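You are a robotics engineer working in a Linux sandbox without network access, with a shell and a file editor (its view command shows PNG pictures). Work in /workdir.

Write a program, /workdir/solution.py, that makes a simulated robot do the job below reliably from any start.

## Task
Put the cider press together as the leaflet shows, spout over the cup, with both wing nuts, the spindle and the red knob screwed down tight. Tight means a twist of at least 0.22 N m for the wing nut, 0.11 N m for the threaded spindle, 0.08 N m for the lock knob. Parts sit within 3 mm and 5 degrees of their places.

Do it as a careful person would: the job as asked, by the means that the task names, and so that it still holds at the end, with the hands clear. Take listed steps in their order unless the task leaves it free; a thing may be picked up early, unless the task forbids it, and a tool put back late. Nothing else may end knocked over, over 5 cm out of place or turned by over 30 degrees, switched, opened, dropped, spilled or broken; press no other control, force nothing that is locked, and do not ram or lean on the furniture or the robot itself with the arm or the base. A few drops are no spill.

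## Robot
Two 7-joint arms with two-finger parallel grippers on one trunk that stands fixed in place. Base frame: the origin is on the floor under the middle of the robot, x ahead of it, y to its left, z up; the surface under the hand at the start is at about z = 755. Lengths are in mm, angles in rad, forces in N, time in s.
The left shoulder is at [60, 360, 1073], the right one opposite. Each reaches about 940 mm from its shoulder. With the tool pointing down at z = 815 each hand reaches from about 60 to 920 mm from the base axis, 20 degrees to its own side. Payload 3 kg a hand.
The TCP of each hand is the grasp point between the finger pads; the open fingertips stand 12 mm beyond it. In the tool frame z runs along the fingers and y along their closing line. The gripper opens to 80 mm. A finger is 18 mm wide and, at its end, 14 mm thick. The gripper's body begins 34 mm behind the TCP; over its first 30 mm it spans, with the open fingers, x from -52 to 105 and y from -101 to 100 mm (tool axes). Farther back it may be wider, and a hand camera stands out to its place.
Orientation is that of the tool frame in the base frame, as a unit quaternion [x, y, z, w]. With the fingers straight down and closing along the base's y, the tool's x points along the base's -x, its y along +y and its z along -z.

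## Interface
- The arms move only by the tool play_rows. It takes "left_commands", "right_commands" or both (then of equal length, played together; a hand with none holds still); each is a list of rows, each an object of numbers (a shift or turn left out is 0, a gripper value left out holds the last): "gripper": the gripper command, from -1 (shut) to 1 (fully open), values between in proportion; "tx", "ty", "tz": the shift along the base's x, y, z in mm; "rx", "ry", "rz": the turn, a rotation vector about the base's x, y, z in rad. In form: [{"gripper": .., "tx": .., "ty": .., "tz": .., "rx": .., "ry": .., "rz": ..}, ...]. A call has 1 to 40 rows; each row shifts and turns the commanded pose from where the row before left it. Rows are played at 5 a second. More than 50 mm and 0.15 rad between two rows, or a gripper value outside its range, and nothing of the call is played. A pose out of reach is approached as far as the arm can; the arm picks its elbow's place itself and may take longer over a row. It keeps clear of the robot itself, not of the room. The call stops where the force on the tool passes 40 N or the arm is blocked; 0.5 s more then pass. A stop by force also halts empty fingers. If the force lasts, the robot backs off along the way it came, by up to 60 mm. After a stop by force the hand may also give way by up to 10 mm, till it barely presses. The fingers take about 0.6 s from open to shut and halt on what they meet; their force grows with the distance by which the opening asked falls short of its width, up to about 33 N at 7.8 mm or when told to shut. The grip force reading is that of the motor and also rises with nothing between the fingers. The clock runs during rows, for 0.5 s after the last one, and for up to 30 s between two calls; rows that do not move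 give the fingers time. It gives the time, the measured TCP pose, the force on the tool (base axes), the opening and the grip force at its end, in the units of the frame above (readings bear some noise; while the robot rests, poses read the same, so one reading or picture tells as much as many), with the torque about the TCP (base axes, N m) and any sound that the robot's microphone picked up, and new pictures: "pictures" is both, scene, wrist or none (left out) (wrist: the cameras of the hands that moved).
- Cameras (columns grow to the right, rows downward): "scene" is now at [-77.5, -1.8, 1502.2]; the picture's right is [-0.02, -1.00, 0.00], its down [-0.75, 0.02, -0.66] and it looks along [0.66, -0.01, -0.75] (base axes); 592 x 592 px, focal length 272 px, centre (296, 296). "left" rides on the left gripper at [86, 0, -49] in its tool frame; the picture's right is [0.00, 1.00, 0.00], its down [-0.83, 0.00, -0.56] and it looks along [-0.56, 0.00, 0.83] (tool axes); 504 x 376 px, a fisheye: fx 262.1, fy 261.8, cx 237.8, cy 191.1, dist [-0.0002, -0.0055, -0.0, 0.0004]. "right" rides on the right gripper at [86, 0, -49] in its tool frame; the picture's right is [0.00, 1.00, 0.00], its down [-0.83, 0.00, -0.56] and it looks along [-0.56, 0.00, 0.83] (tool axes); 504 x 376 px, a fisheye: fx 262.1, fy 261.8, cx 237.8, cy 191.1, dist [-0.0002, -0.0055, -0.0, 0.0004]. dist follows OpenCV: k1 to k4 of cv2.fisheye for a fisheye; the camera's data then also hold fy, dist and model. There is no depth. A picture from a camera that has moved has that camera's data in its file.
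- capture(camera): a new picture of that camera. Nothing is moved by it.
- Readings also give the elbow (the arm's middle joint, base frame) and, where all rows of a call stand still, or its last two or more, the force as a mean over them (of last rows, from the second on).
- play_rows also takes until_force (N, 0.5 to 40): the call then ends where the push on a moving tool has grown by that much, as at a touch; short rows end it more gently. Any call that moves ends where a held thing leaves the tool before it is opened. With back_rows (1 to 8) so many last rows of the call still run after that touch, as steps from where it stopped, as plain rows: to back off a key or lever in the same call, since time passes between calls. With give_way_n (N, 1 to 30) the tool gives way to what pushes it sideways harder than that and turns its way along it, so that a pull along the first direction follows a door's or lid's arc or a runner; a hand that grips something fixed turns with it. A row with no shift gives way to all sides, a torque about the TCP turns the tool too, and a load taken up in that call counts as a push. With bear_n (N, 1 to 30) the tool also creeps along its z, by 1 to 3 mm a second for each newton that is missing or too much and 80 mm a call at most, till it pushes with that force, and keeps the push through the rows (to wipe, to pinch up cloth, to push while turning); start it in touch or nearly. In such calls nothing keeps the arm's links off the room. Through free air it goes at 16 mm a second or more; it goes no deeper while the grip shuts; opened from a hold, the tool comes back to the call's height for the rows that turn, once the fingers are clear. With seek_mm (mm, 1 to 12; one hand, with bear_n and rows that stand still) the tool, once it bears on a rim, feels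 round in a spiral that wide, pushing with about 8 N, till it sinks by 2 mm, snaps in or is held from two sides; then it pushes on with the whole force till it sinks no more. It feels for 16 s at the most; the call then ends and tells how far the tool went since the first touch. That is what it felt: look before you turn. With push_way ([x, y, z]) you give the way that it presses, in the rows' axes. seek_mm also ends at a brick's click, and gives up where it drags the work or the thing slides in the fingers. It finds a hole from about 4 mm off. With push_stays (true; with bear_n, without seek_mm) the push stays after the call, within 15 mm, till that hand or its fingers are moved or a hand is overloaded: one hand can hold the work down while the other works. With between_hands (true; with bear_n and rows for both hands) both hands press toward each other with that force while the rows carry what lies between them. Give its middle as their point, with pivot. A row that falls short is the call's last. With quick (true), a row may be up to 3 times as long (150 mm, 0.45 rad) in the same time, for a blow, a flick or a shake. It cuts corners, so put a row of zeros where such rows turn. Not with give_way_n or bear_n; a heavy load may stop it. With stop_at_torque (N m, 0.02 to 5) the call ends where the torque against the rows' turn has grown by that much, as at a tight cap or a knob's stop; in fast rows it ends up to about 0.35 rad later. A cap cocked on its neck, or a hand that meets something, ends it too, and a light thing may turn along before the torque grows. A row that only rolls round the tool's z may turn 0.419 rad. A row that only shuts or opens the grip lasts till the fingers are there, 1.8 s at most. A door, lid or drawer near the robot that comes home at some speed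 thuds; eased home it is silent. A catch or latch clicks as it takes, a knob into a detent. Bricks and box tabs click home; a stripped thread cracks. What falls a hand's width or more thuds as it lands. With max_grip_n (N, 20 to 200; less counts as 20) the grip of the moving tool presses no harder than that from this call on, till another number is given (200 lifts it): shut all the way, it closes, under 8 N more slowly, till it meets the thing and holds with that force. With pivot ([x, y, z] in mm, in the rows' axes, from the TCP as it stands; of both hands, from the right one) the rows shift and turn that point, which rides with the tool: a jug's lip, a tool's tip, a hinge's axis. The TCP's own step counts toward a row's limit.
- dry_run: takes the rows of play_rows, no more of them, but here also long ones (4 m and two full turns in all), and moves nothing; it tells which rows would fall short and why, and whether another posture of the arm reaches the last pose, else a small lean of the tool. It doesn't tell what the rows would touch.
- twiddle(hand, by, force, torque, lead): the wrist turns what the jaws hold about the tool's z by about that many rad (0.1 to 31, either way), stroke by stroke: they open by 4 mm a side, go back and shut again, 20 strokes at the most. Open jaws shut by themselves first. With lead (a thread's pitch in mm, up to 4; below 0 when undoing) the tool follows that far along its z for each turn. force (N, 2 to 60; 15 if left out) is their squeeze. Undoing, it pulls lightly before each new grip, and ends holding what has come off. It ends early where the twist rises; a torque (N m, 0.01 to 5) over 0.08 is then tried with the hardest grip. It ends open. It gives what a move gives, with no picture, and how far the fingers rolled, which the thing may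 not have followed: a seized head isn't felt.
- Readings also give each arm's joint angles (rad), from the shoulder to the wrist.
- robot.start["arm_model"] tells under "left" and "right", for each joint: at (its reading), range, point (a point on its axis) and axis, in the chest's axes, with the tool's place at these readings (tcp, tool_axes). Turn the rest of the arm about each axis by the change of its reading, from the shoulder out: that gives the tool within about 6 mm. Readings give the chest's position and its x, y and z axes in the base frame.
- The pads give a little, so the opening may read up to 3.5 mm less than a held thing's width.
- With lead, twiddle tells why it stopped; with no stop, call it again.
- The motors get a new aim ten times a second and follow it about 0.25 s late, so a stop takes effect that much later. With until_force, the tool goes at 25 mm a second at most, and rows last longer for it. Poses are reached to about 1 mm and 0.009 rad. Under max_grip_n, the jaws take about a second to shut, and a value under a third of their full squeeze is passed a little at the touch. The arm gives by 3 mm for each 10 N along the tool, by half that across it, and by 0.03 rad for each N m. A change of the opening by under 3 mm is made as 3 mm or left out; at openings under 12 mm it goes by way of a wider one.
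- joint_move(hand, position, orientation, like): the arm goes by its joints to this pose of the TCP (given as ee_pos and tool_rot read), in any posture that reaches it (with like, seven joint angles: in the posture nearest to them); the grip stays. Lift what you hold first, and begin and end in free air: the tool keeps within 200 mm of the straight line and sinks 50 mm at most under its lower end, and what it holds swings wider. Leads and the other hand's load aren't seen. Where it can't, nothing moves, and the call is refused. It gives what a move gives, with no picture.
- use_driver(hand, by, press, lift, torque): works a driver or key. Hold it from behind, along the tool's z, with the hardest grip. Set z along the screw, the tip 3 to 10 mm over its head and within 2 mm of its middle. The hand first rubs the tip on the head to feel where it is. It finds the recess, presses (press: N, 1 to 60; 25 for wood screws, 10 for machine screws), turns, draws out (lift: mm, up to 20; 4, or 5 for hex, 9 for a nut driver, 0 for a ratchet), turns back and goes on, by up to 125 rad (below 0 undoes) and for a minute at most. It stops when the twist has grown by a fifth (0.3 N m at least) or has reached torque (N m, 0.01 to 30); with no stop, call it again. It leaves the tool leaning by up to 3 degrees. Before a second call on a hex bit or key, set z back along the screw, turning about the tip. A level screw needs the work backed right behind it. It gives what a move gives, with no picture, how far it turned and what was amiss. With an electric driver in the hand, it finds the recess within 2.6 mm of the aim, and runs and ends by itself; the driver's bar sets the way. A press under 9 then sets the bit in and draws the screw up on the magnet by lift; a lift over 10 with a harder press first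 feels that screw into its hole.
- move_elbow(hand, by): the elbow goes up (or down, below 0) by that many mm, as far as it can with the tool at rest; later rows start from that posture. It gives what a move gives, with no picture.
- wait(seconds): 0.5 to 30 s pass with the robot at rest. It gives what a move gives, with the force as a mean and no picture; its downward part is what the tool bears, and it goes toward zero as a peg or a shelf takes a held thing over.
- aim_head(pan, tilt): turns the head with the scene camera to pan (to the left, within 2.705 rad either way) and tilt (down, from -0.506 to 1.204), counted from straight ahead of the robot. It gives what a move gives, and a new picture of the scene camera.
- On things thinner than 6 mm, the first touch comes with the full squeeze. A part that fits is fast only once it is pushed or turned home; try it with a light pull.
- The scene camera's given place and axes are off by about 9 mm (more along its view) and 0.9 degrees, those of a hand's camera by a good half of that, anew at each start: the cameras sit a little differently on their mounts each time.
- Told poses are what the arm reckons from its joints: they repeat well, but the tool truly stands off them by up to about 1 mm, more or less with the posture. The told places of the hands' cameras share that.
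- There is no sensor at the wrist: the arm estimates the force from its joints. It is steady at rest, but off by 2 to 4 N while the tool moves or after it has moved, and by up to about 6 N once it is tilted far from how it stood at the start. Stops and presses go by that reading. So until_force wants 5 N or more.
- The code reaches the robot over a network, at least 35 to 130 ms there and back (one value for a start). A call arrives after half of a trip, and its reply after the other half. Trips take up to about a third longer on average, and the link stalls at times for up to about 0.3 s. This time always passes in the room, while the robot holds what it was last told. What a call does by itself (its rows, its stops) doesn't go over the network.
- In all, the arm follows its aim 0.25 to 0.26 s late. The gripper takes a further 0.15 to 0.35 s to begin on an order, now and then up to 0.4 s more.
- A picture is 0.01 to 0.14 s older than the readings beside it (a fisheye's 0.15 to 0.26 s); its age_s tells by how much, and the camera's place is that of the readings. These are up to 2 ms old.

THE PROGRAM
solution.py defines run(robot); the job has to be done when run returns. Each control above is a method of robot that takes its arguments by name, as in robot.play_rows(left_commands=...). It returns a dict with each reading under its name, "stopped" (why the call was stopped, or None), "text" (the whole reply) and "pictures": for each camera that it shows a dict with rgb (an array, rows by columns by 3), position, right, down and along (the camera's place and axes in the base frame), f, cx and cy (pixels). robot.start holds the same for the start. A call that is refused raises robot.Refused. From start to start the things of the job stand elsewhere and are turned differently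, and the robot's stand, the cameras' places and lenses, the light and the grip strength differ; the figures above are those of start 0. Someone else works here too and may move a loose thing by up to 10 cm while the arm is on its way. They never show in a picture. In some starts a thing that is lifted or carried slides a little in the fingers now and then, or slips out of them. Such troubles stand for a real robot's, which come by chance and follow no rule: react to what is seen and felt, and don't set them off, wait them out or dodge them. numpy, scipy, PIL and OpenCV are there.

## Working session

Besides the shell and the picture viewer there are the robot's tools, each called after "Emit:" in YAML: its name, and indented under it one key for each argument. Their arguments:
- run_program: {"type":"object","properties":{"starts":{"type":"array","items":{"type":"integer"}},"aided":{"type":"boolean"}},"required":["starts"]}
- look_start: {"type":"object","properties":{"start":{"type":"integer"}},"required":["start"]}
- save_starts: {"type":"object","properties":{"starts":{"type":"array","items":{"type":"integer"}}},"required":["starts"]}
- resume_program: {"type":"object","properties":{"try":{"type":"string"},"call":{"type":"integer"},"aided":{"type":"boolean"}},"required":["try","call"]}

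Start 0 reads:
time_s: 0.0
left_ee_pos: [592.2, 237.9, 1069.3]
left_tool_rot: [0.0, 1.0, 0.0, 0.001]
left_wrist_force: [0.0, 0.0, 0.0]
left_wrist_torque: [0.0, 0.0, 0.0]
left_opening: 80.1
left_finger_force: 0.1
left_joint angles: [0.155, -0.003, 0.07, 2.077, 0.0, 1.066, 0.225]
left_elbow: [140.0, 341.8, 1389.0]
right_ee_pos: [577.7, -276.2, 1089.0]
right_tool_rot: [0.0, 1.0, 0.0, 0.0]
right_wrist_force: [0.0, 0.0, 0.0]
right_wrist_torque: [0.0, 0.0, 0.0]
right_opening: 80.1
right_finger_force: 0.0
right_joint angles: [0.07, -0.082, 0.089, 2.117, 0.009, 1.105, 0.155]
right_elbow: [114.9, -348.8, 1394.8]
chest position: [-0.1, -0.0, 1073.2]
chest axes: [[1.0, -0.0002, 0.0], [0.0002, 1.0, 0.0], [0.0, 0.0, 1.0]]
head pan, tilt: [-0.021, 0.85]
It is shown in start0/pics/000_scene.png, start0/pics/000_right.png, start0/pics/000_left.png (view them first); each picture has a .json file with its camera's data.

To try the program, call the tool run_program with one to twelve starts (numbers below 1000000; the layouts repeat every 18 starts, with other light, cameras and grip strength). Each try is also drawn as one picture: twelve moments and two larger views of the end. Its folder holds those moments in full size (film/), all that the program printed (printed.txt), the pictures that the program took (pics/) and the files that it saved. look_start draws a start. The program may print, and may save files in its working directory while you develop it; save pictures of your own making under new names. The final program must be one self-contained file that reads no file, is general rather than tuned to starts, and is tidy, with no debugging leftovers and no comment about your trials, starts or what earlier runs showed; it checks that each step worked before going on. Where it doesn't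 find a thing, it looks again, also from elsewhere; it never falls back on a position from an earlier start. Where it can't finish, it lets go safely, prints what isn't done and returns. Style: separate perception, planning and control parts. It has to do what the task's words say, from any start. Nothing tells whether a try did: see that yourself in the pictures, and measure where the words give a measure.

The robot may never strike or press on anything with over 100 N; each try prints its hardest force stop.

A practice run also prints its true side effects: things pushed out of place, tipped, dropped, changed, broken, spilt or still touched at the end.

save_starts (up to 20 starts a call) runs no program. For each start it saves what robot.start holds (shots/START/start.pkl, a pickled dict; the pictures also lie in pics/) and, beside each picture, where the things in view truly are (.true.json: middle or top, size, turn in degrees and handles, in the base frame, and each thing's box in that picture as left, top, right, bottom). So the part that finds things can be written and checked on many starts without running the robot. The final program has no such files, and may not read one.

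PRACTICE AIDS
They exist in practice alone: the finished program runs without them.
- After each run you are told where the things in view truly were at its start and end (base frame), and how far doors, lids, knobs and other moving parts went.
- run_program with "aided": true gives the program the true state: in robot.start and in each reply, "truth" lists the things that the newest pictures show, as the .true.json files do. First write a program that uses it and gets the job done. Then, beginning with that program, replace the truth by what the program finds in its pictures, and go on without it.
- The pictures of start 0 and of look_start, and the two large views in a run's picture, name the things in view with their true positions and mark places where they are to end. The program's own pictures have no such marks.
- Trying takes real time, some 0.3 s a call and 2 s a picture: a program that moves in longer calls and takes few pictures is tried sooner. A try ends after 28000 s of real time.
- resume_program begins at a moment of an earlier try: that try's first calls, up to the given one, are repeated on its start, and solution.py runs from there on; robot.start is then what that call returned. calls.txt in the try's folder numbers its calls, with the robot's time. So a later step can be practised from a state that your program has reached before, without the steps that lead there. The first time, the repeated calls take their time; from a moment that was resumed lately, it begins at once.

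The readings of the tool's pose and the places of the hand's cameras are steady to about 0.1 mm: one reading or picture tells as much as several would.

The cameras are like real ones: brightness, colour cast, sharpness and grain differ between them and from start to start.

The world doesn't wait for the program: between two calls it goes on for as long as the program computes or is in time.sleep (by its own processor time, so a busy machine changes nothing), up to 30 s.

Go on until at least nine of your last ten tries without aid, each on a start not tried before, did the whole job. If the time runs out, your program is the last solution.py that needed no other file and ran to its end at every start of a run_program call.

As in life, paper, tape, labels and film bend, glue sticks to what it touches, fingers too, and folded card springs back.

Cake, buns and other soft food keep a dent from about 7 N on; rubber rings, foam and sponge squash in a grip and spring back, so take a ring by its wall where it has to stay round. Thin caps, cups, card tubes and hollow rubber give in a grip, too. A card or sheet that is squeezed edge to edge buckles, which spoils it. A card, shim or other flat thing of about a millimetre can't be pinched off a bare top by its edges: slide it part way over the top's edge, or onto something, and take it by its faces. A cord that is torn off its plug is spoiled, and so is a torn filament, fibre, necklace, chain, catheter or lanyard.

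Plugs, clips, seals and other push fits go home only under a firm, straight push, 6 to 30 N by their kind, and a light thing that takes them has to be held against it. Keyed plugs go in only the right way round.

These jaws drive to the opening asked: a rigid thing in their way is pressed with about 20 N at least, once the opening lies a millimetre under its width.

```bash
cd /workdir; ls -laR . | head -50; cat start0/pics/*.json; nproc; free -g; python3 -c "import cv2, scipy, numpy; print(cv2.__version__, scipy.__version__, numpy.__version__)"; pip list 2>/dev/null
```

```text
.:
total 16
drwxr-xr-x  4 agent agent 4096 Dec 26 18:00 .
drwxr-xr-x 22 root  root  4096 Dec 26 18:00 ..
drwxr-xr-x  2 agent agent 4096 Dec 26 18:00 pics
drwxr-xr-x  3 agent agent 4096 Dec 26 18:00 start0

./pics:
total 8
drwxr-xr-x 2 agent agent 4096 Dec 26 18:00 .
drwxr-xr-x 4 agent agent 4096 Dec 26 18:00 ..

./start0:
total 12
drwxr-xr-x 3 agent agent 4096 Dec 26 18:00 .
drwxr-xr-x 4 agent agent 4096 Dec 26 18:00 ..
drwxr-xr-x 2 agent agent 4096 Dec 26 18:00 pics

./start0/pics:
total 1028
drwxr-xr-x 2 agent agent   4096 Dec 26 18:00 .
drwxr-xr-x 3 agent agent   4096 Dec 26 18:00 ..
-rw-r--r-- 1 agent agent    270 Jan  1  1970 000_left.json
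-rw-r--r-- 1 agent agent 250483 Jan  1  1970 000_left.png
-rw-r--r-- 1 agent agent    267 Jan  1  1970 000_right.json
-rw-r--r-- 1 agent agent 251025 Jan  1  1970 000_right.png
-rw-r--r-- 1 agent agent    195 Jan  1  1970 000_scene.json
-rw-r--r-- 1 agent agent 520241 Jan  1  1970 000_scene.png
{"position": [505.3, 237.3, 1118.4], "right": [0.0003, 1.0, -0.0004], "down": [0.8248, -0.0001, 0.5653], "along": [0.5653, -0.0006, -0.8248], "f": 262.1, "cx": 237.8, "cy": 191.1, "fy": 261.8, "dist": [-0.0002, -0.0055, -0.0, 0.0004], "model": "fisheye", "age_s": 0.244}{"position": [491.9, -274.8, 1137.8], "right": [0.0008, 1.0, 0.0], "down": [0.8256, -0.0007, 0.5644], "along": [0.5644, -0.0004, -0.8256], "f": 262.1, "cx": 237.8, "cy": 191.1, "fy": 261.8, "dist": [-0.0002, -0.0055, -0.0, 0.0004], "model": "fisheye", "age_s": 0.203}{"position": [-77.5, -1.8, 1502.2], "right": [-0.021, -0.9998, 0.0], "down": [-0.7514, 0.0158, -0.6596], "along": [0.6595, -0.0139, -0.7516], "f": 271.5, "cx": 296.0, "cy": 296.0, "age_s": 0.046}2
               total        used        free      shared  buff/cache   available
Mem:               3           0           3           0           0           3
Swap:              0           0           0
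4.12.0 1.16.1 2.3.5
```

View /workdir/start0/pics/000_scene.png

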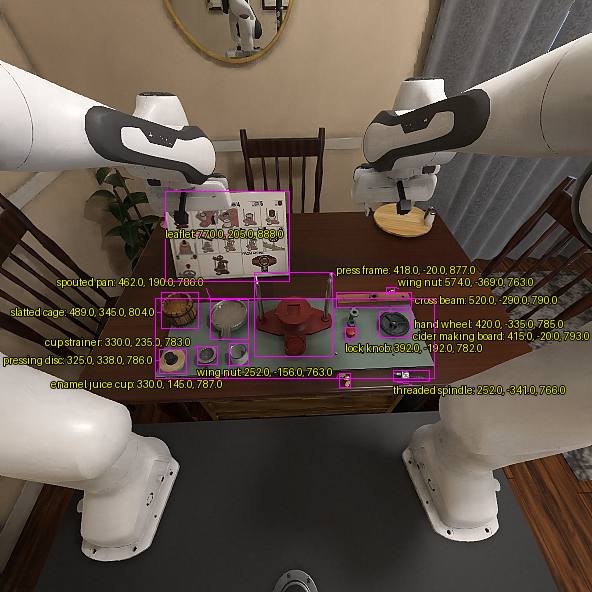

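View /workdir/start0/pics/000_right.png

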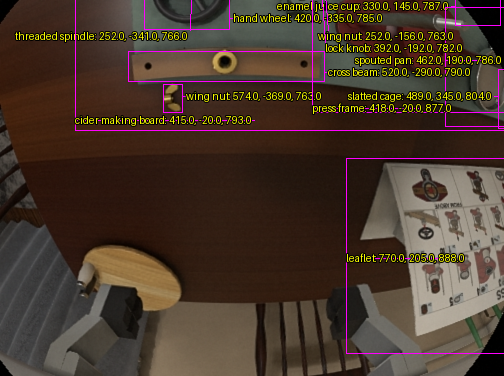

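View /workdir/start0/pics/000_left.png

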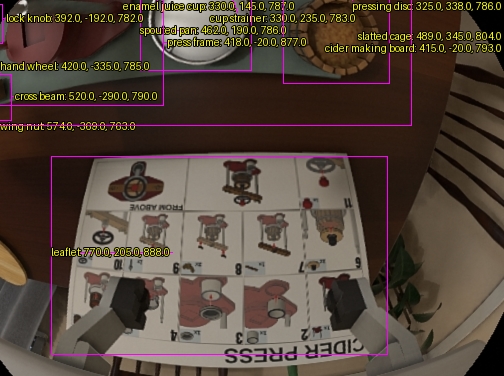

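Emit:
save_starts:
  starts: [0,1,2,3,4,5,6,7,8,9,10,11,12,13,14,15,16,17]

```text
shots/0: start.pkl, pics/000_scene.true.json, pics/000_right.true.json, pics/000_left.true.json
shots/1: start.pkl, pics/000_scene.true.json, pics/000_right.true.json, pics/000_left.true.json
shots/2: start.pkl, pics/000_scene.true.json, pics/000_right.true.json, pics/000_left.true.json
shots/3: start.pkl, pics/000_scene.true.json, pics/000_right.true.json, pics/000_left.true.json
shots/4: start.pkl, pics/000_scene.true.json, pics/000_right.true.json, pics/000_left.true.json
shots/5: start.pkl, pics/000_scene.true.json, pics/000_right.true.json, pics/000_left.true.json
shots/6: start.pkl, pics/000_scene.true.json, pics/000_right.true.json, pics/000_left.true.json
shots/7: start.pkl, pics/000_scene.true.json, pics/000_right.true.json, pics/000_left.true.json
shots/8: start.pkl, pics/000_scene.true.json, pics/000_right.true.json, pics/000_left.true.json
shots/9: start.pkl, pics/000_scene.true.json, pics/000_right.true.json, pics/000_left.true.json
shots/10: start.pkl, pics/000_scene.true.json, pics/000_right.true.json, pics/000_left.true.json
shots/11: start.pkl, pics/000_scene.true.json, pics/000_right.true.json, pics/000_left.true.json
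shots/12: start.pkl, pics/000_scene.true.json, pics/000_right.true.json, pics/000_left.true.json
shots/13: start.pkl, pics/000_scene.true.json, pics/000_right.true.json, pics/000_left.true.json
shots/14: start.pkl, pics/000_scene.true.json, pics/000_right.true.json, pics/000_left.true.json
shots/15: start.pkl, pics/000_scene.true.json, pics/000_right.true.json, pics/000_left.true.json
shots/16: start.pkl, pics/000_scene.true.json, pics/000_right.true.json, pics/000_left.true.json
shots/17: start.pkl, pics/000_scene.true.json, pics/000_right.true.json, pics/000_left.true.json
```

Emit:
look_start:
  start: 1

```text
time_s: 0.0
left_ee_pos: [660.1, 189.6, 1136.2]
left_tool_rot: [0.001, 1.0, 0.0, 0.001]
left_wrist_force: [0.0, 0.0, 0.0]
left_wrist_torque: [0.0, 0.0, 0.0]
left_opening: 80.2
left_finger_force: 0.0
left_joint angles: [0.206, 0.201, 0.079, 1.642, -0.016, 1.299, 0.284]
left_elbow: [198.8, 323.8, 1366.1]
right_ee_pos: [456.4, -258.9, 1135.6]
right_tool_rot: [0.0, 1.0, 0.0, -0.001]
right_wrist_force: [0.0, 0.0, 0.0]
right_wrist_torque: [0.0, 0.0, 0.0]
right_opening: 80.2
right_finger_force: 0.1
right_joint angles: [0.126, -0.468, 0.108, 2.374, 0.052, 1.236, 0.204]
right_elbow: [-10.0, -360.0, 1392.0]
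chest position: [-0.1, -0.0, 1073.1]
chest axes: [[1.0, -0.0002, 0.0], [0.0002, 1.0, 0.0], [0.0, 0.0, 1.0]]
head pan, tilt: [-0.063, 0.798]
pictures: runs/002_start1/pics/000_scene.png, runs/002_start1/pics/000_right.png, runs/002_start1/pics/000_left.png
```

```bash
cd /workdir; ls -R shots/0 runs; python3 - <<'E'
import json,pickle
d=json.load(open('shots/0/pics/000_scene.true.json'))
if isinstance(d,dict): print(d.keys())
print(json.dumps(d)[:6000])
s=pickle.load(open('shots/0/start.pkl','rb'))
for k,v in s.items():
    if k!='pictures': print(k,':',v)
print({k:{a:(b.shape if a=='rgb' else b) for a,b in v.items()} for k,v in s['pictures'].items()})
E
```

```text
runs:
002_start1

runs/002_start1:
pics

runs/002_start1/pics:
000_left.json
000_left.png
000_right.json
000_right.png
000_scene.json
000_scene.png

shots/0:
pics
start.pkl

shots/0/pics:
000_left.json
000_left.png
000_left.true.json
000_right.json
000_right.png
000_right.true.json
000_scene.json
000_scene.png
000_scene.true.json
dict_keys(['time_s', 'things'])
{"time_s": 0.0, "things": [{"name": "enamel juice cup", "centre": [330.0, 145.0, 787.0], "size": [50.0, 50.0, 40.0], "yaw": -90.0, "tilt": 0, "foot_top_z": [767.0, 807.0], "box": [229, 343, 248, 365]}, {"name": "cup strainer", "centre": [330.0, 235.0, 783.0], "size": [56.0, 56.0, 26.0], "yaw": -90.0, "tilt": 0, "foot_top_z": [770.0, 796.0], "box": [197, 346, 217, 364]}, {"name": "spouted pan", "centre": [462.0, 190.0, 786.0], "size": [120.0, 148.0, 26.0], "yaw": -90.0, "tilt": 0, "foot_top_z": [773.0, 799.0], "box": [210, 299, 248, 339]}, {"name": "slatted cage", "centre": [489.0, 345.0, 804.0], "size": [92.0, 92.0, 75.0], "yaw": -167.0, "tilt": 0, "foot_top_z": [767.0, 842.0], "box": [161, 292, 198, 328]}, {"name": "pressing disc", "centre": [325.0,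 338.0, 786.0], "size": [74.0, 74.0, 38.0], "yaw": -95.0, "tilt": 0, "foot_top_z": [767.0, 805.0], "box": [159, 349, 186, 373]}, {"name": "cross beam", "centre": [520.0, -290.0, 790.0], "size": [244.0, 36.0, 30.0], "yaw": -90.0, "tilt": 0, "foot_top_z": [775.0, 805.0], "box": [336, 292, 411, 307]}, {"name": "hand wheel", "centre": [420.0, -335.0, 785.0], "size": [96.0, 96.0, 12.0], "yaw": -90.0, "tilt": 0, "foot_top_z": [779.0, 791.0], "box": [379, 311, 410, 337]}, {"name": "wing nut", "centre": [252.0, -156.0, 763.0], "size": [41.0, 17.0, 21.0], "yaw": -155.0, "tilt": 90, "foot_top_z": [755.0, 772.0], "box": [339, 373, 350, 387]}, {"name": "wing nut", "centre": [574.0, -369.0, 763.0], "size": [41.0, 17.0, 21.0], "yaw": -176.0, "tilt": 90, "foot_top_z": [755.0, 772.0], "box": [386, 287, 394, 293]}, {"name": "threaded spindle", "centre": [252.0, -341.0, 766.0], "size": [26.0, 26.0, 100.0], "yaw": -165.0, "tilt": 83, "foot_top_z": [744.0, 788.0], "box": [393, 370, 429, 381]}, {"name": "lock knob", "centre": [392.0, -192.0, 782.0], "size": [30.0, 30.0, 30.0], "yaw": -88.0, "tilt": 0, "foot_top_z": [767.0, 797.0], "box": [345, 327, 356, 338]}, {"name": "leaflet", "centre": [770.0, 205.0, 888.0], "size": [420.0, 193.0, 265.0], "yaw": -89.0, "tilt": 0, "foot_top_z": [755.0, 1020.0], "box": [165, 191, 289, 281]}, {"name": "press frame", "centre": [418.0, -20.0, 877.0], "size": [244.0, 180.0, 221.0], "yaw": -90.0, "tilt": 0, "foot_top_z": [767.0, 988.0], "box": [254, 272, 332, 356]}, {"name": "cider making board", "centre": [415.0, -20.0, 793.0], "size": [800.0, 270.0, 76.0], "yaw": -90.0, "tilt": 0, "foot_top_z": [755.0, 831.0], "box": [155, 298, 434, 378]}]}
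stopped : None
text : time_s: 0.0
left_ee_pos: [592.2, 237.9, 1069.3]
left_tool_rot: [0.0, 1.0, 0.0, 0.001]
left_wrist_force: [0.0, 0.0, 0.0]
left_wrist_torque: [0.0, 0.0, 0.0]
left_opening: 80.1
left_finger_force: 0.1
left_joint angles: [0.155, -0.003, 0.07, 2.077, 0.0, 1.066, 0.225]
left_elbow: [140.0, 341.8, 1389.0]
right_ee_pos: [577.7, -276.2, 1089.0]
right_tool_rot: [0.0, 1.0, 0.0, 0.0]
right_wrist_force: [0.0, 0.0, 0.0]
right_wrist_torque: [0.0, 0.0, 0.0]
right_opening: 80.1
right_finger_force: 0.0
right_joint angles: [0.07, -0.082, 0.089, 2.117, 0.009, 1.105, 0.155]
right_elbow: [114.9, -348.8, 1394.8]
chest position: [-0.1, -0.0, 1073.2]
chest axes: [[1.0, -0.0002, 0.0], [0.0002, 1.0, 0.0], [0.0, 0.0, 1.0]]
head pan, tilt: [-0.021, 0.85]
time_s : 0.0
left_ee_pos : [592.2, 237.9, 1069.3]
left_tool_rot : [0.0, 1.0, 0.0, 0.001]
left_wrist_force : [0.0, 0.0, 0.0]
left_wrist_torque : [0.0, 0.0, 0.0]
left_opening : 80.1
left_finger_force : 0.1
left_joint angles : [0.155, -0.003, 0.07, 2.077, 0.0, 1.066, 0.225]
left_elbow : [140.0, 341.8, 1389.0]
right_ee_pos : [577.7, -276.2, 1089.0]
right_tool_rot : [0.0, 1.0, 0.0, 0.0]
right_wrist_force : [0.0, 0.0, 0.0]
right_wrist_torque : [0.0, 0.0, 0.0]
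right_opening : 80.1
right_finger_force : 0.0
right_joint angles : [0.07, -0.082, 0.089, 2.117, 0.009, 1.105, 0.155]
right_elbow : [114.9, -348.8, 1394.8]
chest position : [-0.1, -0.0, 1073.2]
chest axes : [[1.0, -0.0002, 0.0], [0.0002, 1.0, 0.0], [0.0, 0.0, 1.0]]
head pan, tilt : [-0.021, 0.85]
arm_model : {'left': {'at': [0.15499, -0.00314, 0.07016, 2.07747, 0.00052, 1.06605, 0.22532], 'range': [[-2.86234, 2.86234], [-1.72788, 1.72788], [-2.86234, 2.86234], [0.10472, 3.03687], [-2.86234, 2.86234], [-0.57596, 3.12414], [-3.64774, 2.07694]], 'point': [[60.0, 360.0, 0.0], [60.0, 360.0, 0.0], [59.0, 360.2, 316.0], [139.4, 341.7, 316.3], [506.1, 257.8, 203.2], [506.1, 257.8, 203.2], [592.0, 238.1, 96.3]], 'axis': [[0.0, 0.0, -1.0], [0.1543, 0.988, 0.0], [0.0031, -0.0005, -1.0], [0.2233, 0.9748, 0.0002], [-0.8538, 0.1954, 0.4826], [0.223, 0.9748, -0.0003], [-0.001, 0.0005, 1.0]], 'slides': [False, False, False, False, False, False, False], 'tcp': [592.1, 238.1, -3.7], 'tool_axes': [[-1.0, -0.0005, -0.001], [-0.0005, 1.0, -0.0005], [0.001, -0.0005, -1.0]]}, 'right': {'at': [0.06946, -0.08186, 0.08936, 2.11796, 0.00785, 1.10549, 0.15516], 'range': [[-2.86234, 2.86234], [-1.72788, 1.72788], [-2.86234, 2.86234], [0.10472, 3.03687], [-2.86234, 2.86234], [-0.57596, 3.12414], [-3.64774, 2.07694]], 'point': [[60.0, -360.0, 0.0], [60.0, -360.0, 0.0], [34.2, -361.8, 314.9], [115.4, -348.8, 321.7], [490.9, -289.4, 223.0], [490.9, -289.4, 223.0], [577.8, -275.9, 116.0]], 'axis': [[0.0, 0.0, 1.0], [-0.0694, 0.9976, 0.0], [-0.0816, -0.0057, 0.9967], [-0.1579, 0.9874, -0.0073], [0.8829, 0.1378, -0.4489], [-0.1544, 0.988, -0.0002], [-0.0002, -0.0002, -1.0]], 'slides': [False, False, False, False, False, False, False], 'tcp': [577.8, -275.9, 16.0], 'tool_axes': [[-1.0, 0.0002, 0.0002], [0.0002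, 1.0, -0.0002], [-0.0002, -0.0002, -1.0]]}}
{'scene': {'position': array([ -77.5,   -1.8, 1502.2]), 'right': array([-0.021 , -0.9998,  0.    ]), 'down': array([-0.7514,  0.0158, -0.6596]), 'along': array([ 0.6595, -0.0139, -0.7516]), 'f': 271.5, 'cx': 296.0, 'cy': 296.0, 'age_s': 0.046, 'rgb': (592, 592, 3)}, 'right': {'position': array([ 491.9, -274.8, 1137.8]), 'right': array([8.e-04, 1.e+00, 0.e+00]), 'down': array([ 8.256e-01, -7.000e-04,  5.644e-01]), 'along': array([ 5.644e-01, -4.000e-04, -8.256e-01]), 'f': 262.1, 'cx': 237.8, 'cy': 191.1, 'fy': 261.8, 'dist': array([-0.0002, -0.0055, -0.    ,  0.0004]), 'model': 'fisheye', 'age_s': 0.203, 'rgb': (376, 504, 3)}, 'left': {'position': array([ 505.3,  237.3, 1118.4]), 'right': array([ 3.e-04,  1.e+00, -4.e-04]), 'down': array([ 8.248e-01, -1.000e-04,  5.653e-01]), 'along': array([ 5.653e-01, -6.000e-04, -8.248e-01]), 'f': 262.1, 'cx': 237.8, 'cy': 191.1, 'fy': 261.8, 'dist': array([-0.0002, -0.0055, -0.    ,  0.0004]), 'model': 'fisheye', 'age_s': 0.244, 'rgb': (376, 504, 3)}}
```

View /workdir/runs/002_start1/pics/000_scene.png

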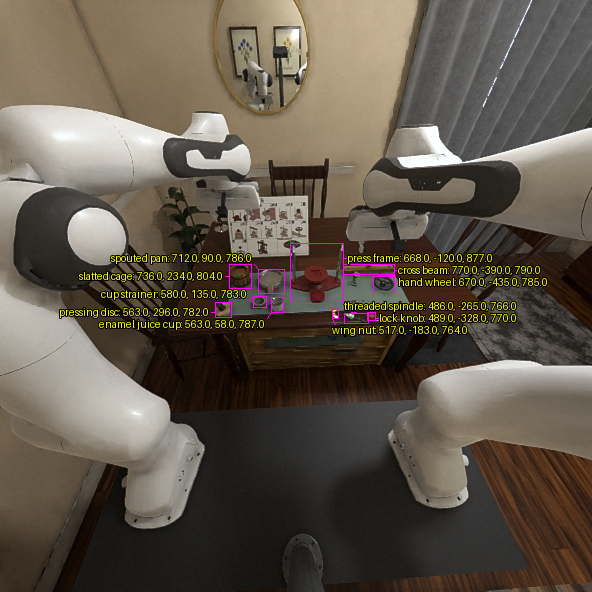

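```bash
cd /workdir; python3 - <<'E'
import json,pickle
for i in range(18):
    th={}
    for c in ['scene','left','right']:
        d=json.load(open(f'shots/{i}/pics/000_{c}.true.json'))
        for t in d['things']:
            th[(t['name'],tuple(t['centre']))]=t
    s=pickle.load(open(f'shots/{i}/start.pkl','rb'))
    print('==',i,s['left_ee_pos'],s['right_ee_pos'],s['chest position'] if 'chest position' in s else '', s['pictures']['scene']['position'], s['pictures']['scene']['f'],s['head pan, tilt'])
    fr=[t for t in th.values() if t['name']=='press frame'][0]['centre']
    for k,t in sorted(th.items()):
        c=t['centre']
        print('  %-20s'%t['name'],c,'rel',[c[0]-fr[0],c[1]-fr[1]],t['yaw'],t['tilt'],t['foot_top_z'], {a:b for a,b in t.items() if a not in('name','centre','size','yaw','tilt','foot_top_z','box')} or '')
E
```

```text
== 0 [592.2, 237.9, 1069.3] [577.7, -276.2, 1089.0] [-0.1, -0.0, 1073.2] [ -77.5   -1.8 1502.2] 271.5 [-0.021, 0.85]
  cider making board   [415.0, -20.0, 793.0] rel [-3.0, 0.0] -90.0 0 [755.0, 831.0] 
  cross beam           [520.0, -290.0, 790.0] rel [102.0, -270.0] -90.0 0 [775.0, 805.0] 
  cup strainer         [330.0, 235.0, 783.0] rel [-88.0, 255.0] -90.0 0 [770.0, 796.0] 
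  enamel juice cup     [330.0, 145.0, 787.0] rel [-88.0, 165.0] -90.0 0 [767.0, 807.0] 
  hand wheel           [420.0, -335.0, 785.0] rel [2.0, -315.0] -90.0 0 [779.0, 791.0] 
  leaflet              [770.0, 205.0, 888.0] rel [352.0, 225.0] -89.0 0 [755.0, 1020.0] 
  lock knob            [392.0, -192.0, 782.0] rel [-26.0, -172.0] -88.0 0 [767.0, 797.0] 
  press frame          [418.0, -20.0, 877.0] rel [0.0, 0.0] -90.0 0 [767.0, 988.0] 
  pressing disc        [325.0, 338.0, 786.0] rel [-93.0, 358.0] -95.0 0 [767.0, 805.0] 
  slatted cage         [489.0, 345.0, 804.0] rel [71.0, 365.0] -167.0 0 [767.0, 842.0] 
  spouted pan          [462.0, 190.0, 786.0] rel [44.0, 210.0] -90.0 0 [773.0, 799.0] 
  threaded spindle     [252.0, -341.0, 766.0] rel [-166.0, -321.0] -165.0 83 [744.0, 788.0] 
  wing nut             [252.0, -156.0, 763.0] rel [-166.0, -136.0] -155.0 90 [755.0, 772.0] 
  wing nut             [574.0, -369.0, 763.0] rel [156.0, -349.0] -176.0 90 [755.0, 772.0] 
== 1 [660.1, 189.6, 1136.2] [456.4, -258.9, 1135.6] [-0.1, -0.0, 1073.1] [ -74.5   -5.7 1506.9] 226.0 [-0.063, 0.798]
  cross beam           [770.0, -390.0, 790.0] rel [102.0, -270.0] -90.0 0 [775.0, 805.0] 
  cup strainer         [580.0, 135.0, 783.0] rel [-88.0, 255.0] -90.0 0 [770.0, 796.0] 
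  enamel juice cup     [563.0, 58.0, 787.0] rel [-105.0, 178.0] 149.0 0 [767.0, 807.0] 
  hand wheel           [670.0, -435.0, 785.0] rel [2.0, -315.0] -90.0 0 [779.0, 791.0] 
  lock knob            [489.0, -328.0, 770.0] rel [-179.0, -208.0] 129.0 0 [755.0, 785.0] 
  press frame          [668.0, -120.0, 877.0] rel [0.0, 0.0] -90.0 0 [767.0, 988.0] 
  pressing disc        [563.0, 296.0, 782.0] rel [-105.0, 416.0] 116.0 15 [751.0, 813.0] 
  slatted cage         [736.0, 234.0, 804.0] rel [68.0, 354.0] -49.0 0 [767.0, 842.0] 
  spouted pan          [712.0, 90.0, 786.0] rel [44.0, 210.0] -90.0 0 [773.0, 799.0] 
  threaded spindle     [486.0, -265.0, 766.0] rel [-182.0, -145.0] -178.0 83 [744.0, 788.0] 
  wing nut             [517.0, -183.0, 764.0] rel [-151.0, -63.0] 4.0 89 [749.0, 780.0] 
  wing nut             [564.0, -282.0, 775.0] rel [-104.0, -162.0] -153.0 90 [761.0, 789.0] 
== 2 [514.9, 247.4, 1083.0] [609.0, -203.0, 1109.1] [-0.1, 0.1, 1072.9] [ -73.    11.1 1510.2] 262.1 [0.12, 0.761]
  cider making board   [765.0, -20.0, 793.0] rel [-3.0, 0.0] -90.0 0 [755.0, 831.0] 
  cross beam           [870.0, -290.0, 790.0] rel [102.0, -270.0] -90.0 0 [775.0, 805.0] 
  cup strainer         [680.0, 235.0, 783.0] rel [-88.0, 255.0] -90.0 0 [770.0, 796.0] 
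  enamel juice cup     [655.0, 159.0, 787.0] rel [-113.0, 179.0] -78.0 0 [767.0, 807.0] 
  hand wheel           [770.0, -335.0, 785.0] rel [2.0, -315.0] -90.0 0 [779.0, 791.0] 
  lock knob            [613.0, -231.0, 769.0] rel [-155.0, -211.0] -63.0 66 [744.0, 794.0] 
  press frame          [768.0, -20.0, 877.0] rel [0.0, 0.0] -90.0 0 [767.0, 988.0] 
  pressing disc        [673.0, 358.0, 786.0] rel [-95.0, 378.0] -147.0 0 [767.0, 805.0] 
  slatted cage         [861.0, 327.0, 804.0] rel [93.0, 347.0] -87.0 0 [767.0, 842.0] 
  spouted pan          [812.0, 190.0, 786.0] rel [44.0, 210.0] -90.0 0 [773.0, 799.0] 
  threaded spindle     [785.0, -205.0, 819.0] rel [17.0, -185.0] -90.0 0 [769.0, 869.0] 
  wing nut             [578.0, -179.0, 763.0] rel [-190.0, -159.0] 97.0 90 [749.0, 777.0] 
  wing nut             [735.0, -212.0, 775.0] rel [-33.0, -192.0] -17.0 90 [767.0, 784.0] 
== 3 [509.8, 191.0, 1127.5] [514.2, -221.8, 1068.2] [-0.2, 0.0, 1073.1] [ -67.4    9.  1520.8] 291.7 [0.093, 0.649]
  cider making board   [715.0, 30.0, 793.0] rel [-3.0, 0.0] -90.0 0 [755.0, 831.0] 
  cross beam           [820.0, -240.0, 790.0] rel [102.0, -270.0] -90.0 0 [775.0, 805.0] 
  cup strainer         [630.0, 285.0, 783.0] rel [-88.0, 255.0] -90.0 0 [770.0, 796.0] 
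  enamel juice cup     [630.0, 195.0, 787.0] rel [-88.0, 165.0] -90.0 0 [767.0, 807.0] 
  hand wheel           [720.0, -285.0, 785.0] rel [2.0, -315.0] -90.0 0 [779.0, 791.0] 
  lock knob            [557.0, -269.0, 770.0] rel [-161.0, -299.0] 32.0 0 [755.0, 785.0] 
  press frame          [718.0, 30.0, 877.0] rel [0.0, 0.0] -90.0 0 [767.0, 988.0] 
  pressing disc        [591.0, 393.0, 786.0] rel [-127.0, 363.0] 136.0 0 [767.0, 805.0] 
  slatted cage         [758.0, 397.0, 804.0] rel [40.0, 367.0] -40.0 0 [767.0, 842.0] 
  spouted pan          [762.0, 240.0, 786.0] rel [44.0, 210.0] -90.0 0 [773.0, 799.0] 
  threaded spindle     [689.0, -159.0, 778.0] rel [-29.0, -189.0] -177.0 83 [756.0, 800.0] 
  wing nut             [569.0, -60.0, 765.0] rel [-149.0, -90.0] 172.0 87 [748.0, 781.0] 
  wing nut             [635.0, -143.0, 775.0] rel [-83.0, -173.0] 152.0 90 [761.0, 789.0] 
== 4 [517.6, 144.2, 1037.7] [448.8, -357.3, 1118.7] [0.1, 0.1, 1073.2] [ -65.5   -8.6 1525.2] 248.5 [-0.087, 0.604]
  cider making board   [715.0, -120.0, 793.0] rel [-3.0, 0.0] -90.0 0 [755.0, 831.0] 
  cross beam           [820.0, -390.0, 790.0] rel [102.0, -270.0] -90.0 0 [775.0, 805.0] 
  cup strainer         [555.0, 118.0, 769.0] rel [-163.0, 238.0] -158.0 39 [737.0, 800.0] 
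  enamel juice cup     [630.0, 45.0, 787.0] rel [-88.0, 165.0] -90.0 0 [767.0, 807.0] 
  hand wheel           [720.0, -435.0, 785.0] rel [2.0, -315.0] -90.0 0 [779.0, 791.0] 
  lock knob            [591.0, -174.0, 782.0] rel [-127.0, -54.0] 131.0 0 [767.0, 797.0] 
  press frame          [718.0, -120.0, 877.0] rel [0.0, 0.0] -90.0 0 [767.0, 988.0] 
  pressing disc        [584.0, 242.0, 786.0] rel [-134.0, 362.0] 122.0 0 [767.0, 805.0] 
  slatted cage         [794.0, 237.0, 804.0] rel [76.0, 357.0] -161.0 0 [767.0, 842.0] 
  spouted pan          [762.0, 90.0, 786.0] rel [44.0, 210.0] -90.0 0 [773.0, 799.0] 
  threaded spindle     [684.0, -287.0, 778.0] rel [-34.0, -167.0] -103.0 83 [756.0, 800.0] 
  wing nut             [554.0, -237.0, 763.0] rel [-164.0, -117.0] 177.0 90 [755.0, 772.0] 
  wing nut             [556.0, -453.0, 763.0] rel [-162.0, -333.0] 109.0 90 [755.0, 772.0] 
== 5 [543.6, 253.1, 1092.0] [638.7, -215.0, 1078.9] [0.0, 0.1, 1073.1] [ -79.3    2.2 1499.6] 274.0 [0.026, 0.881]
  cider making board   [765.0, 30.0, 793.0] rel [-3.0, 0.0] -90.0 0 [755.0, 831.0] 
  cross beam           [870.0, -240.0, 790.0] rel [102.0, -270.0] -90.0 0 [775.0, 805.0] 
  cup strainer         [680.0, 285.0, 783.0] rel [-88.0, 255.0] -90.0 0 [770.0, 796.0] 
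  enamel juice cup     [654.0, 198.0, 787.0] rel [-114.0, 168.0] -78.0 0 [767.0, 807.0] 
  hand wheel           [770.0, -285.0, 785.0] rel [2.0, -315.0] -90.0 0 [779.0, 791.0] 
  lock knob            [670.0, -260.0, 782.0] rel [-98.0, -290.0] -90.0 0 [767.0, 797.0] 
  press frame          [768.0, 30.0, 877.0] rel [0.0, 0.0] -90.0 0 [767.0, 988.0] 
  pressing disc        [685.0, 419.0, 786.0] rel [-83.0, 389.0] 88.0 0 [767.0, 805.0] 
  slatted cage         [866.0, 376.0, 804.0] rel [98.0, 346.0] -69.0 0 [767.0, 842.0] 
  spouted pan          [812.0, 240.0, 786.0] rel [44.0, 210.0] -90.0 0 [773.0, 799.0] 
  threaded spindle     [765.0, -153.0, 782.0] rel [-3.0, -183.0] -162.0 94 [766.0, 799.0] 
  wing nut             [581.0, -233.0, 763.0] rel [-187.0, -263.0] -100.0 90 [755.0, 772.0] 
  wing nut             [649.0, -134.0, 775.0] rel [-119.0, -164.0] -101.0 90 [767.0, 784.0] 
== 6 [548.9, 125.4, 1127.9] [598.4, -326.5, 1075.9] [0.1, -0.1, 1073.0] [ -63.7    3.9 1529.4] 236.5 [0.038, 0.562]
  cider making board   [715.0, -120.0, 793.0] rel [-3.0, 0.0] -90.0 0 [755.0, 831.0] 
  cross beam           [820.0, -390.0, 790.0] rel [102.0, -270.0] -90.0 0 [775.0, 805.0] 
  cup strainer         [630.0, 135.0, 783.0] rel [-88.0, 255.0] -90.0 0 [770.0, 796.0] 
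  enamel juice cup     [630.0, 45.0, 787.0] rel [-88.0, 165.0] -90.0 0 [767.0, 807.0] 
  hand wheel           [720.0, -435.0, 785.0] rel [2.0, -315.0] -90.0 0 [779.0, 791.0] 
  lock knob            [557.0, -174.0, 770.0] rel [-161.0, -54.0] -174.0 0 [755.0, 785.0] 
  press frame          [718.0, -120.0, 877.0] rel [0.0, 0.0] -90.0 0 [767.0, 988.0] 
  pressing disc        [563.0, 270.0, 782.0] rel [-155.0, 390.0] 78.0 15 [753.0, 812.0] 
  slatted cage         [799.0, 247.0, 804.0] rel [81.0, 367.0] 161.0 0 [767.0, 842.0] 
  spouted pan          [762.0, 90.0, 786.0] rel [44.0, 210.0] -90.0 0 [773.0, 799.0] 
  threaded spindle     [727.0, -278.0, 778.0] rel [9.0, -158.0] -173.0 83 [758.0, 799.0] 
  wing nut             [593.0, -265.0, 775.0] rel [-125.0, -145.0] -70.0 90 [761.0, 789.0] 
  wing nut             [687.0, -274.0, 775.0] rel [-31.0, -154.0] 101.0 90 [761.0, 789.0] 
== 7 [565.4, 287.5, 1129.0] [532.3, -244.9, 1096.4] [-0.1, -0.1, 1072.8] [ -77.5    7.7 1502.8] 269.0 [0.089, 0.845]
  cider making board   [665.0, -20.0, 793.0] rel [-3.0, 0.0] -90.0 0 [755.0, 831.0] 
  cross beam           [770.0, -290.0, 790.0] rel [102.0, -270.0] -90.0 0 [775.0, 805.0] 
  cup strainer         [513.0, 240.0, 769.0] rel [-155.0, 260.0] -12.0 6 [752.0, 785.0] 
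  enamel juice cup     [580.0, 145.0, 787.0] rel [-88.0, 165.0] -90.0 0 [767.0, 807.0] 
  hand wheel           [670.0, -335.0, 785.0] rel [2.0, -315.0] -90.0 0 [779.0, 791.0] 
  lock knob            [510.0, -253.0, 770.0] rel [-158.0, -233.0] 44.0 0 [755.0, 785.0] 
  press frame          [668.0, -20.0, 877.0] rel [0.0, 0.0] -90.0 0 [767.0, 988.0] 
  pressing disc        [604.0, 347.0, 786.0] rel [-64.0, 367.0] -128.0 0 [767.0, 805.0] 
  slatted cage         [752.0, 335.0, 804.0] rel [84.0, 355.0] 163.0 0 [767.0, 842.0] 
  spouted pan          [712.0, 190.0, 786.0] rel [44.0, 210.0] -90.0 0 [773.0, 799.0] 
  threaded spindle     [590.0, -212.0, 778.0] rel [-78.0, -192.0] 112.0 83 [756.0, 800.0] 
  wing nut             [496.0, -112.0, 763.0] rel [-172.0, -92.0] -13.0 90 [755.0, 772.0] 
  wing nut             [543.0, -185.0, 775.0] rel [-125.0, -165.0] -172.0 90 [761.0, 789.0] 
== 8 [624.5, 174.4, 1069.5] [477.7, -250.9, 1053.3] [-0.1, -0.1, 1073.0] [ -81.2  -11.  1497.9] 245.5 [-0.133, 0.901]
  cider making board   [665.0, -70.0, 793.0] rel [-3.0, 0.0] -90.0 0 [755.0, 831.0] 
  cross beam           [770.0, -340.0, 790.0] rel [102.0, -270.0] -90.0 0 [775.0, 805.0] 
  cup strainer         [502.0, 166.0, 769.0] rel [-166.0, 236.0] 7.0 39 [737.0, 800.0] 
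  enamel juice cup     [580.0, 95.0, 787.0] rel [-88.0, 165.0] -90.0 0 [767.0, 807.0] 
  hand wheel           [670.0, -385.0, 785.0] rel [2.0, -315.0] -90.0 0 [779.0, 791.0] 
  lock knob            [560.0, -264.0, 782.0] rel [-108.0, -194.0] -17.0 0 [767.0, 797.0] 
  press frame          [668.0, -70.0, 877.0] rel [0.0, 0.0] -90.0 0 [767.0, 988.0] 
  pressing disc        [628.0, 292.0, 786.0] rel [-40.0, 362.0] -146.0 0 [767.0, 805.0] 
  slatted cage         [756.0, 272.0, 804.0] rel [88.0, 342.0] -76.0 0 [767.0, 842.0] 
  spouted pan          [712.0, 140.0, 786.0] rel [44.0, 210.0] -90.0 0 [773.0, 799.0] 
  threaded spindle     [608.0, -241.0, 778.0] rel [-60.0, -171.0] -155.0 83 [756.0, 800.0] 
  wing nut             [491.0, -291.0, 763.0] rel [-177.0, -221.0] -59.0 90 [755.0, 772.0] 
  wing nut             [506.0, -152.0, 763.0] rel [-162.0, -82.0] -132.0 90 [755.0, 772.0] 
== 9 [489.3, 174.8, 1088.3] [527.0, -302.5, 1100.9] [0.1, 0.0, 1073.0] [ -81.     8.2 1498. ] 248.9 [0.098, 0.901]Traceback (most recent call last):
  File "<stdin>", line 10, in <module>
IndexError: list index out of range
```

```bash
cd /workdir; mkdir -p tmp; python3 - <<'E'
import pickle,cv2,numpy as np
ims=[]
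for i in range(18):
    s=pickle.load(open(f'shots/{i}/start.pkl','rb'))
    im=s['pictures']['scene']['rgb'][150:420,120:480]
    im=im[...,::-1].copy()
    cv2.putText(im,str(i),(5,20),0,0.7,(0,255,255),2)
    ims.append(im)
rows=[np.hstack(ims[i:i+5]+[np.zeros_like(ims[0])]*(5-len(ims[i:i+5]))) for i in range(0,18,5)]
cv2.imwrite('tmp/all.png',np.vstack(rows))
s=pickle.load(open(f'shots/0/start.pkl','rb'))
cv2.imwrite('tmp/a.png',cv2.resize(s['pictures']['scene']['rgb'][180:400,140:450,::-1],None,fx=5,fy=5,interpolation=cv2.INTER_CUBIC))
cv2.imwrite('tmp/b.png',cv2.resize(s['pictures']['left']['rgb'][::-1,::-1,::-1],None,fx=3,fy=3,interpolation=cv2.INTER_CUBIC))
E
```

```text
(no output)
```

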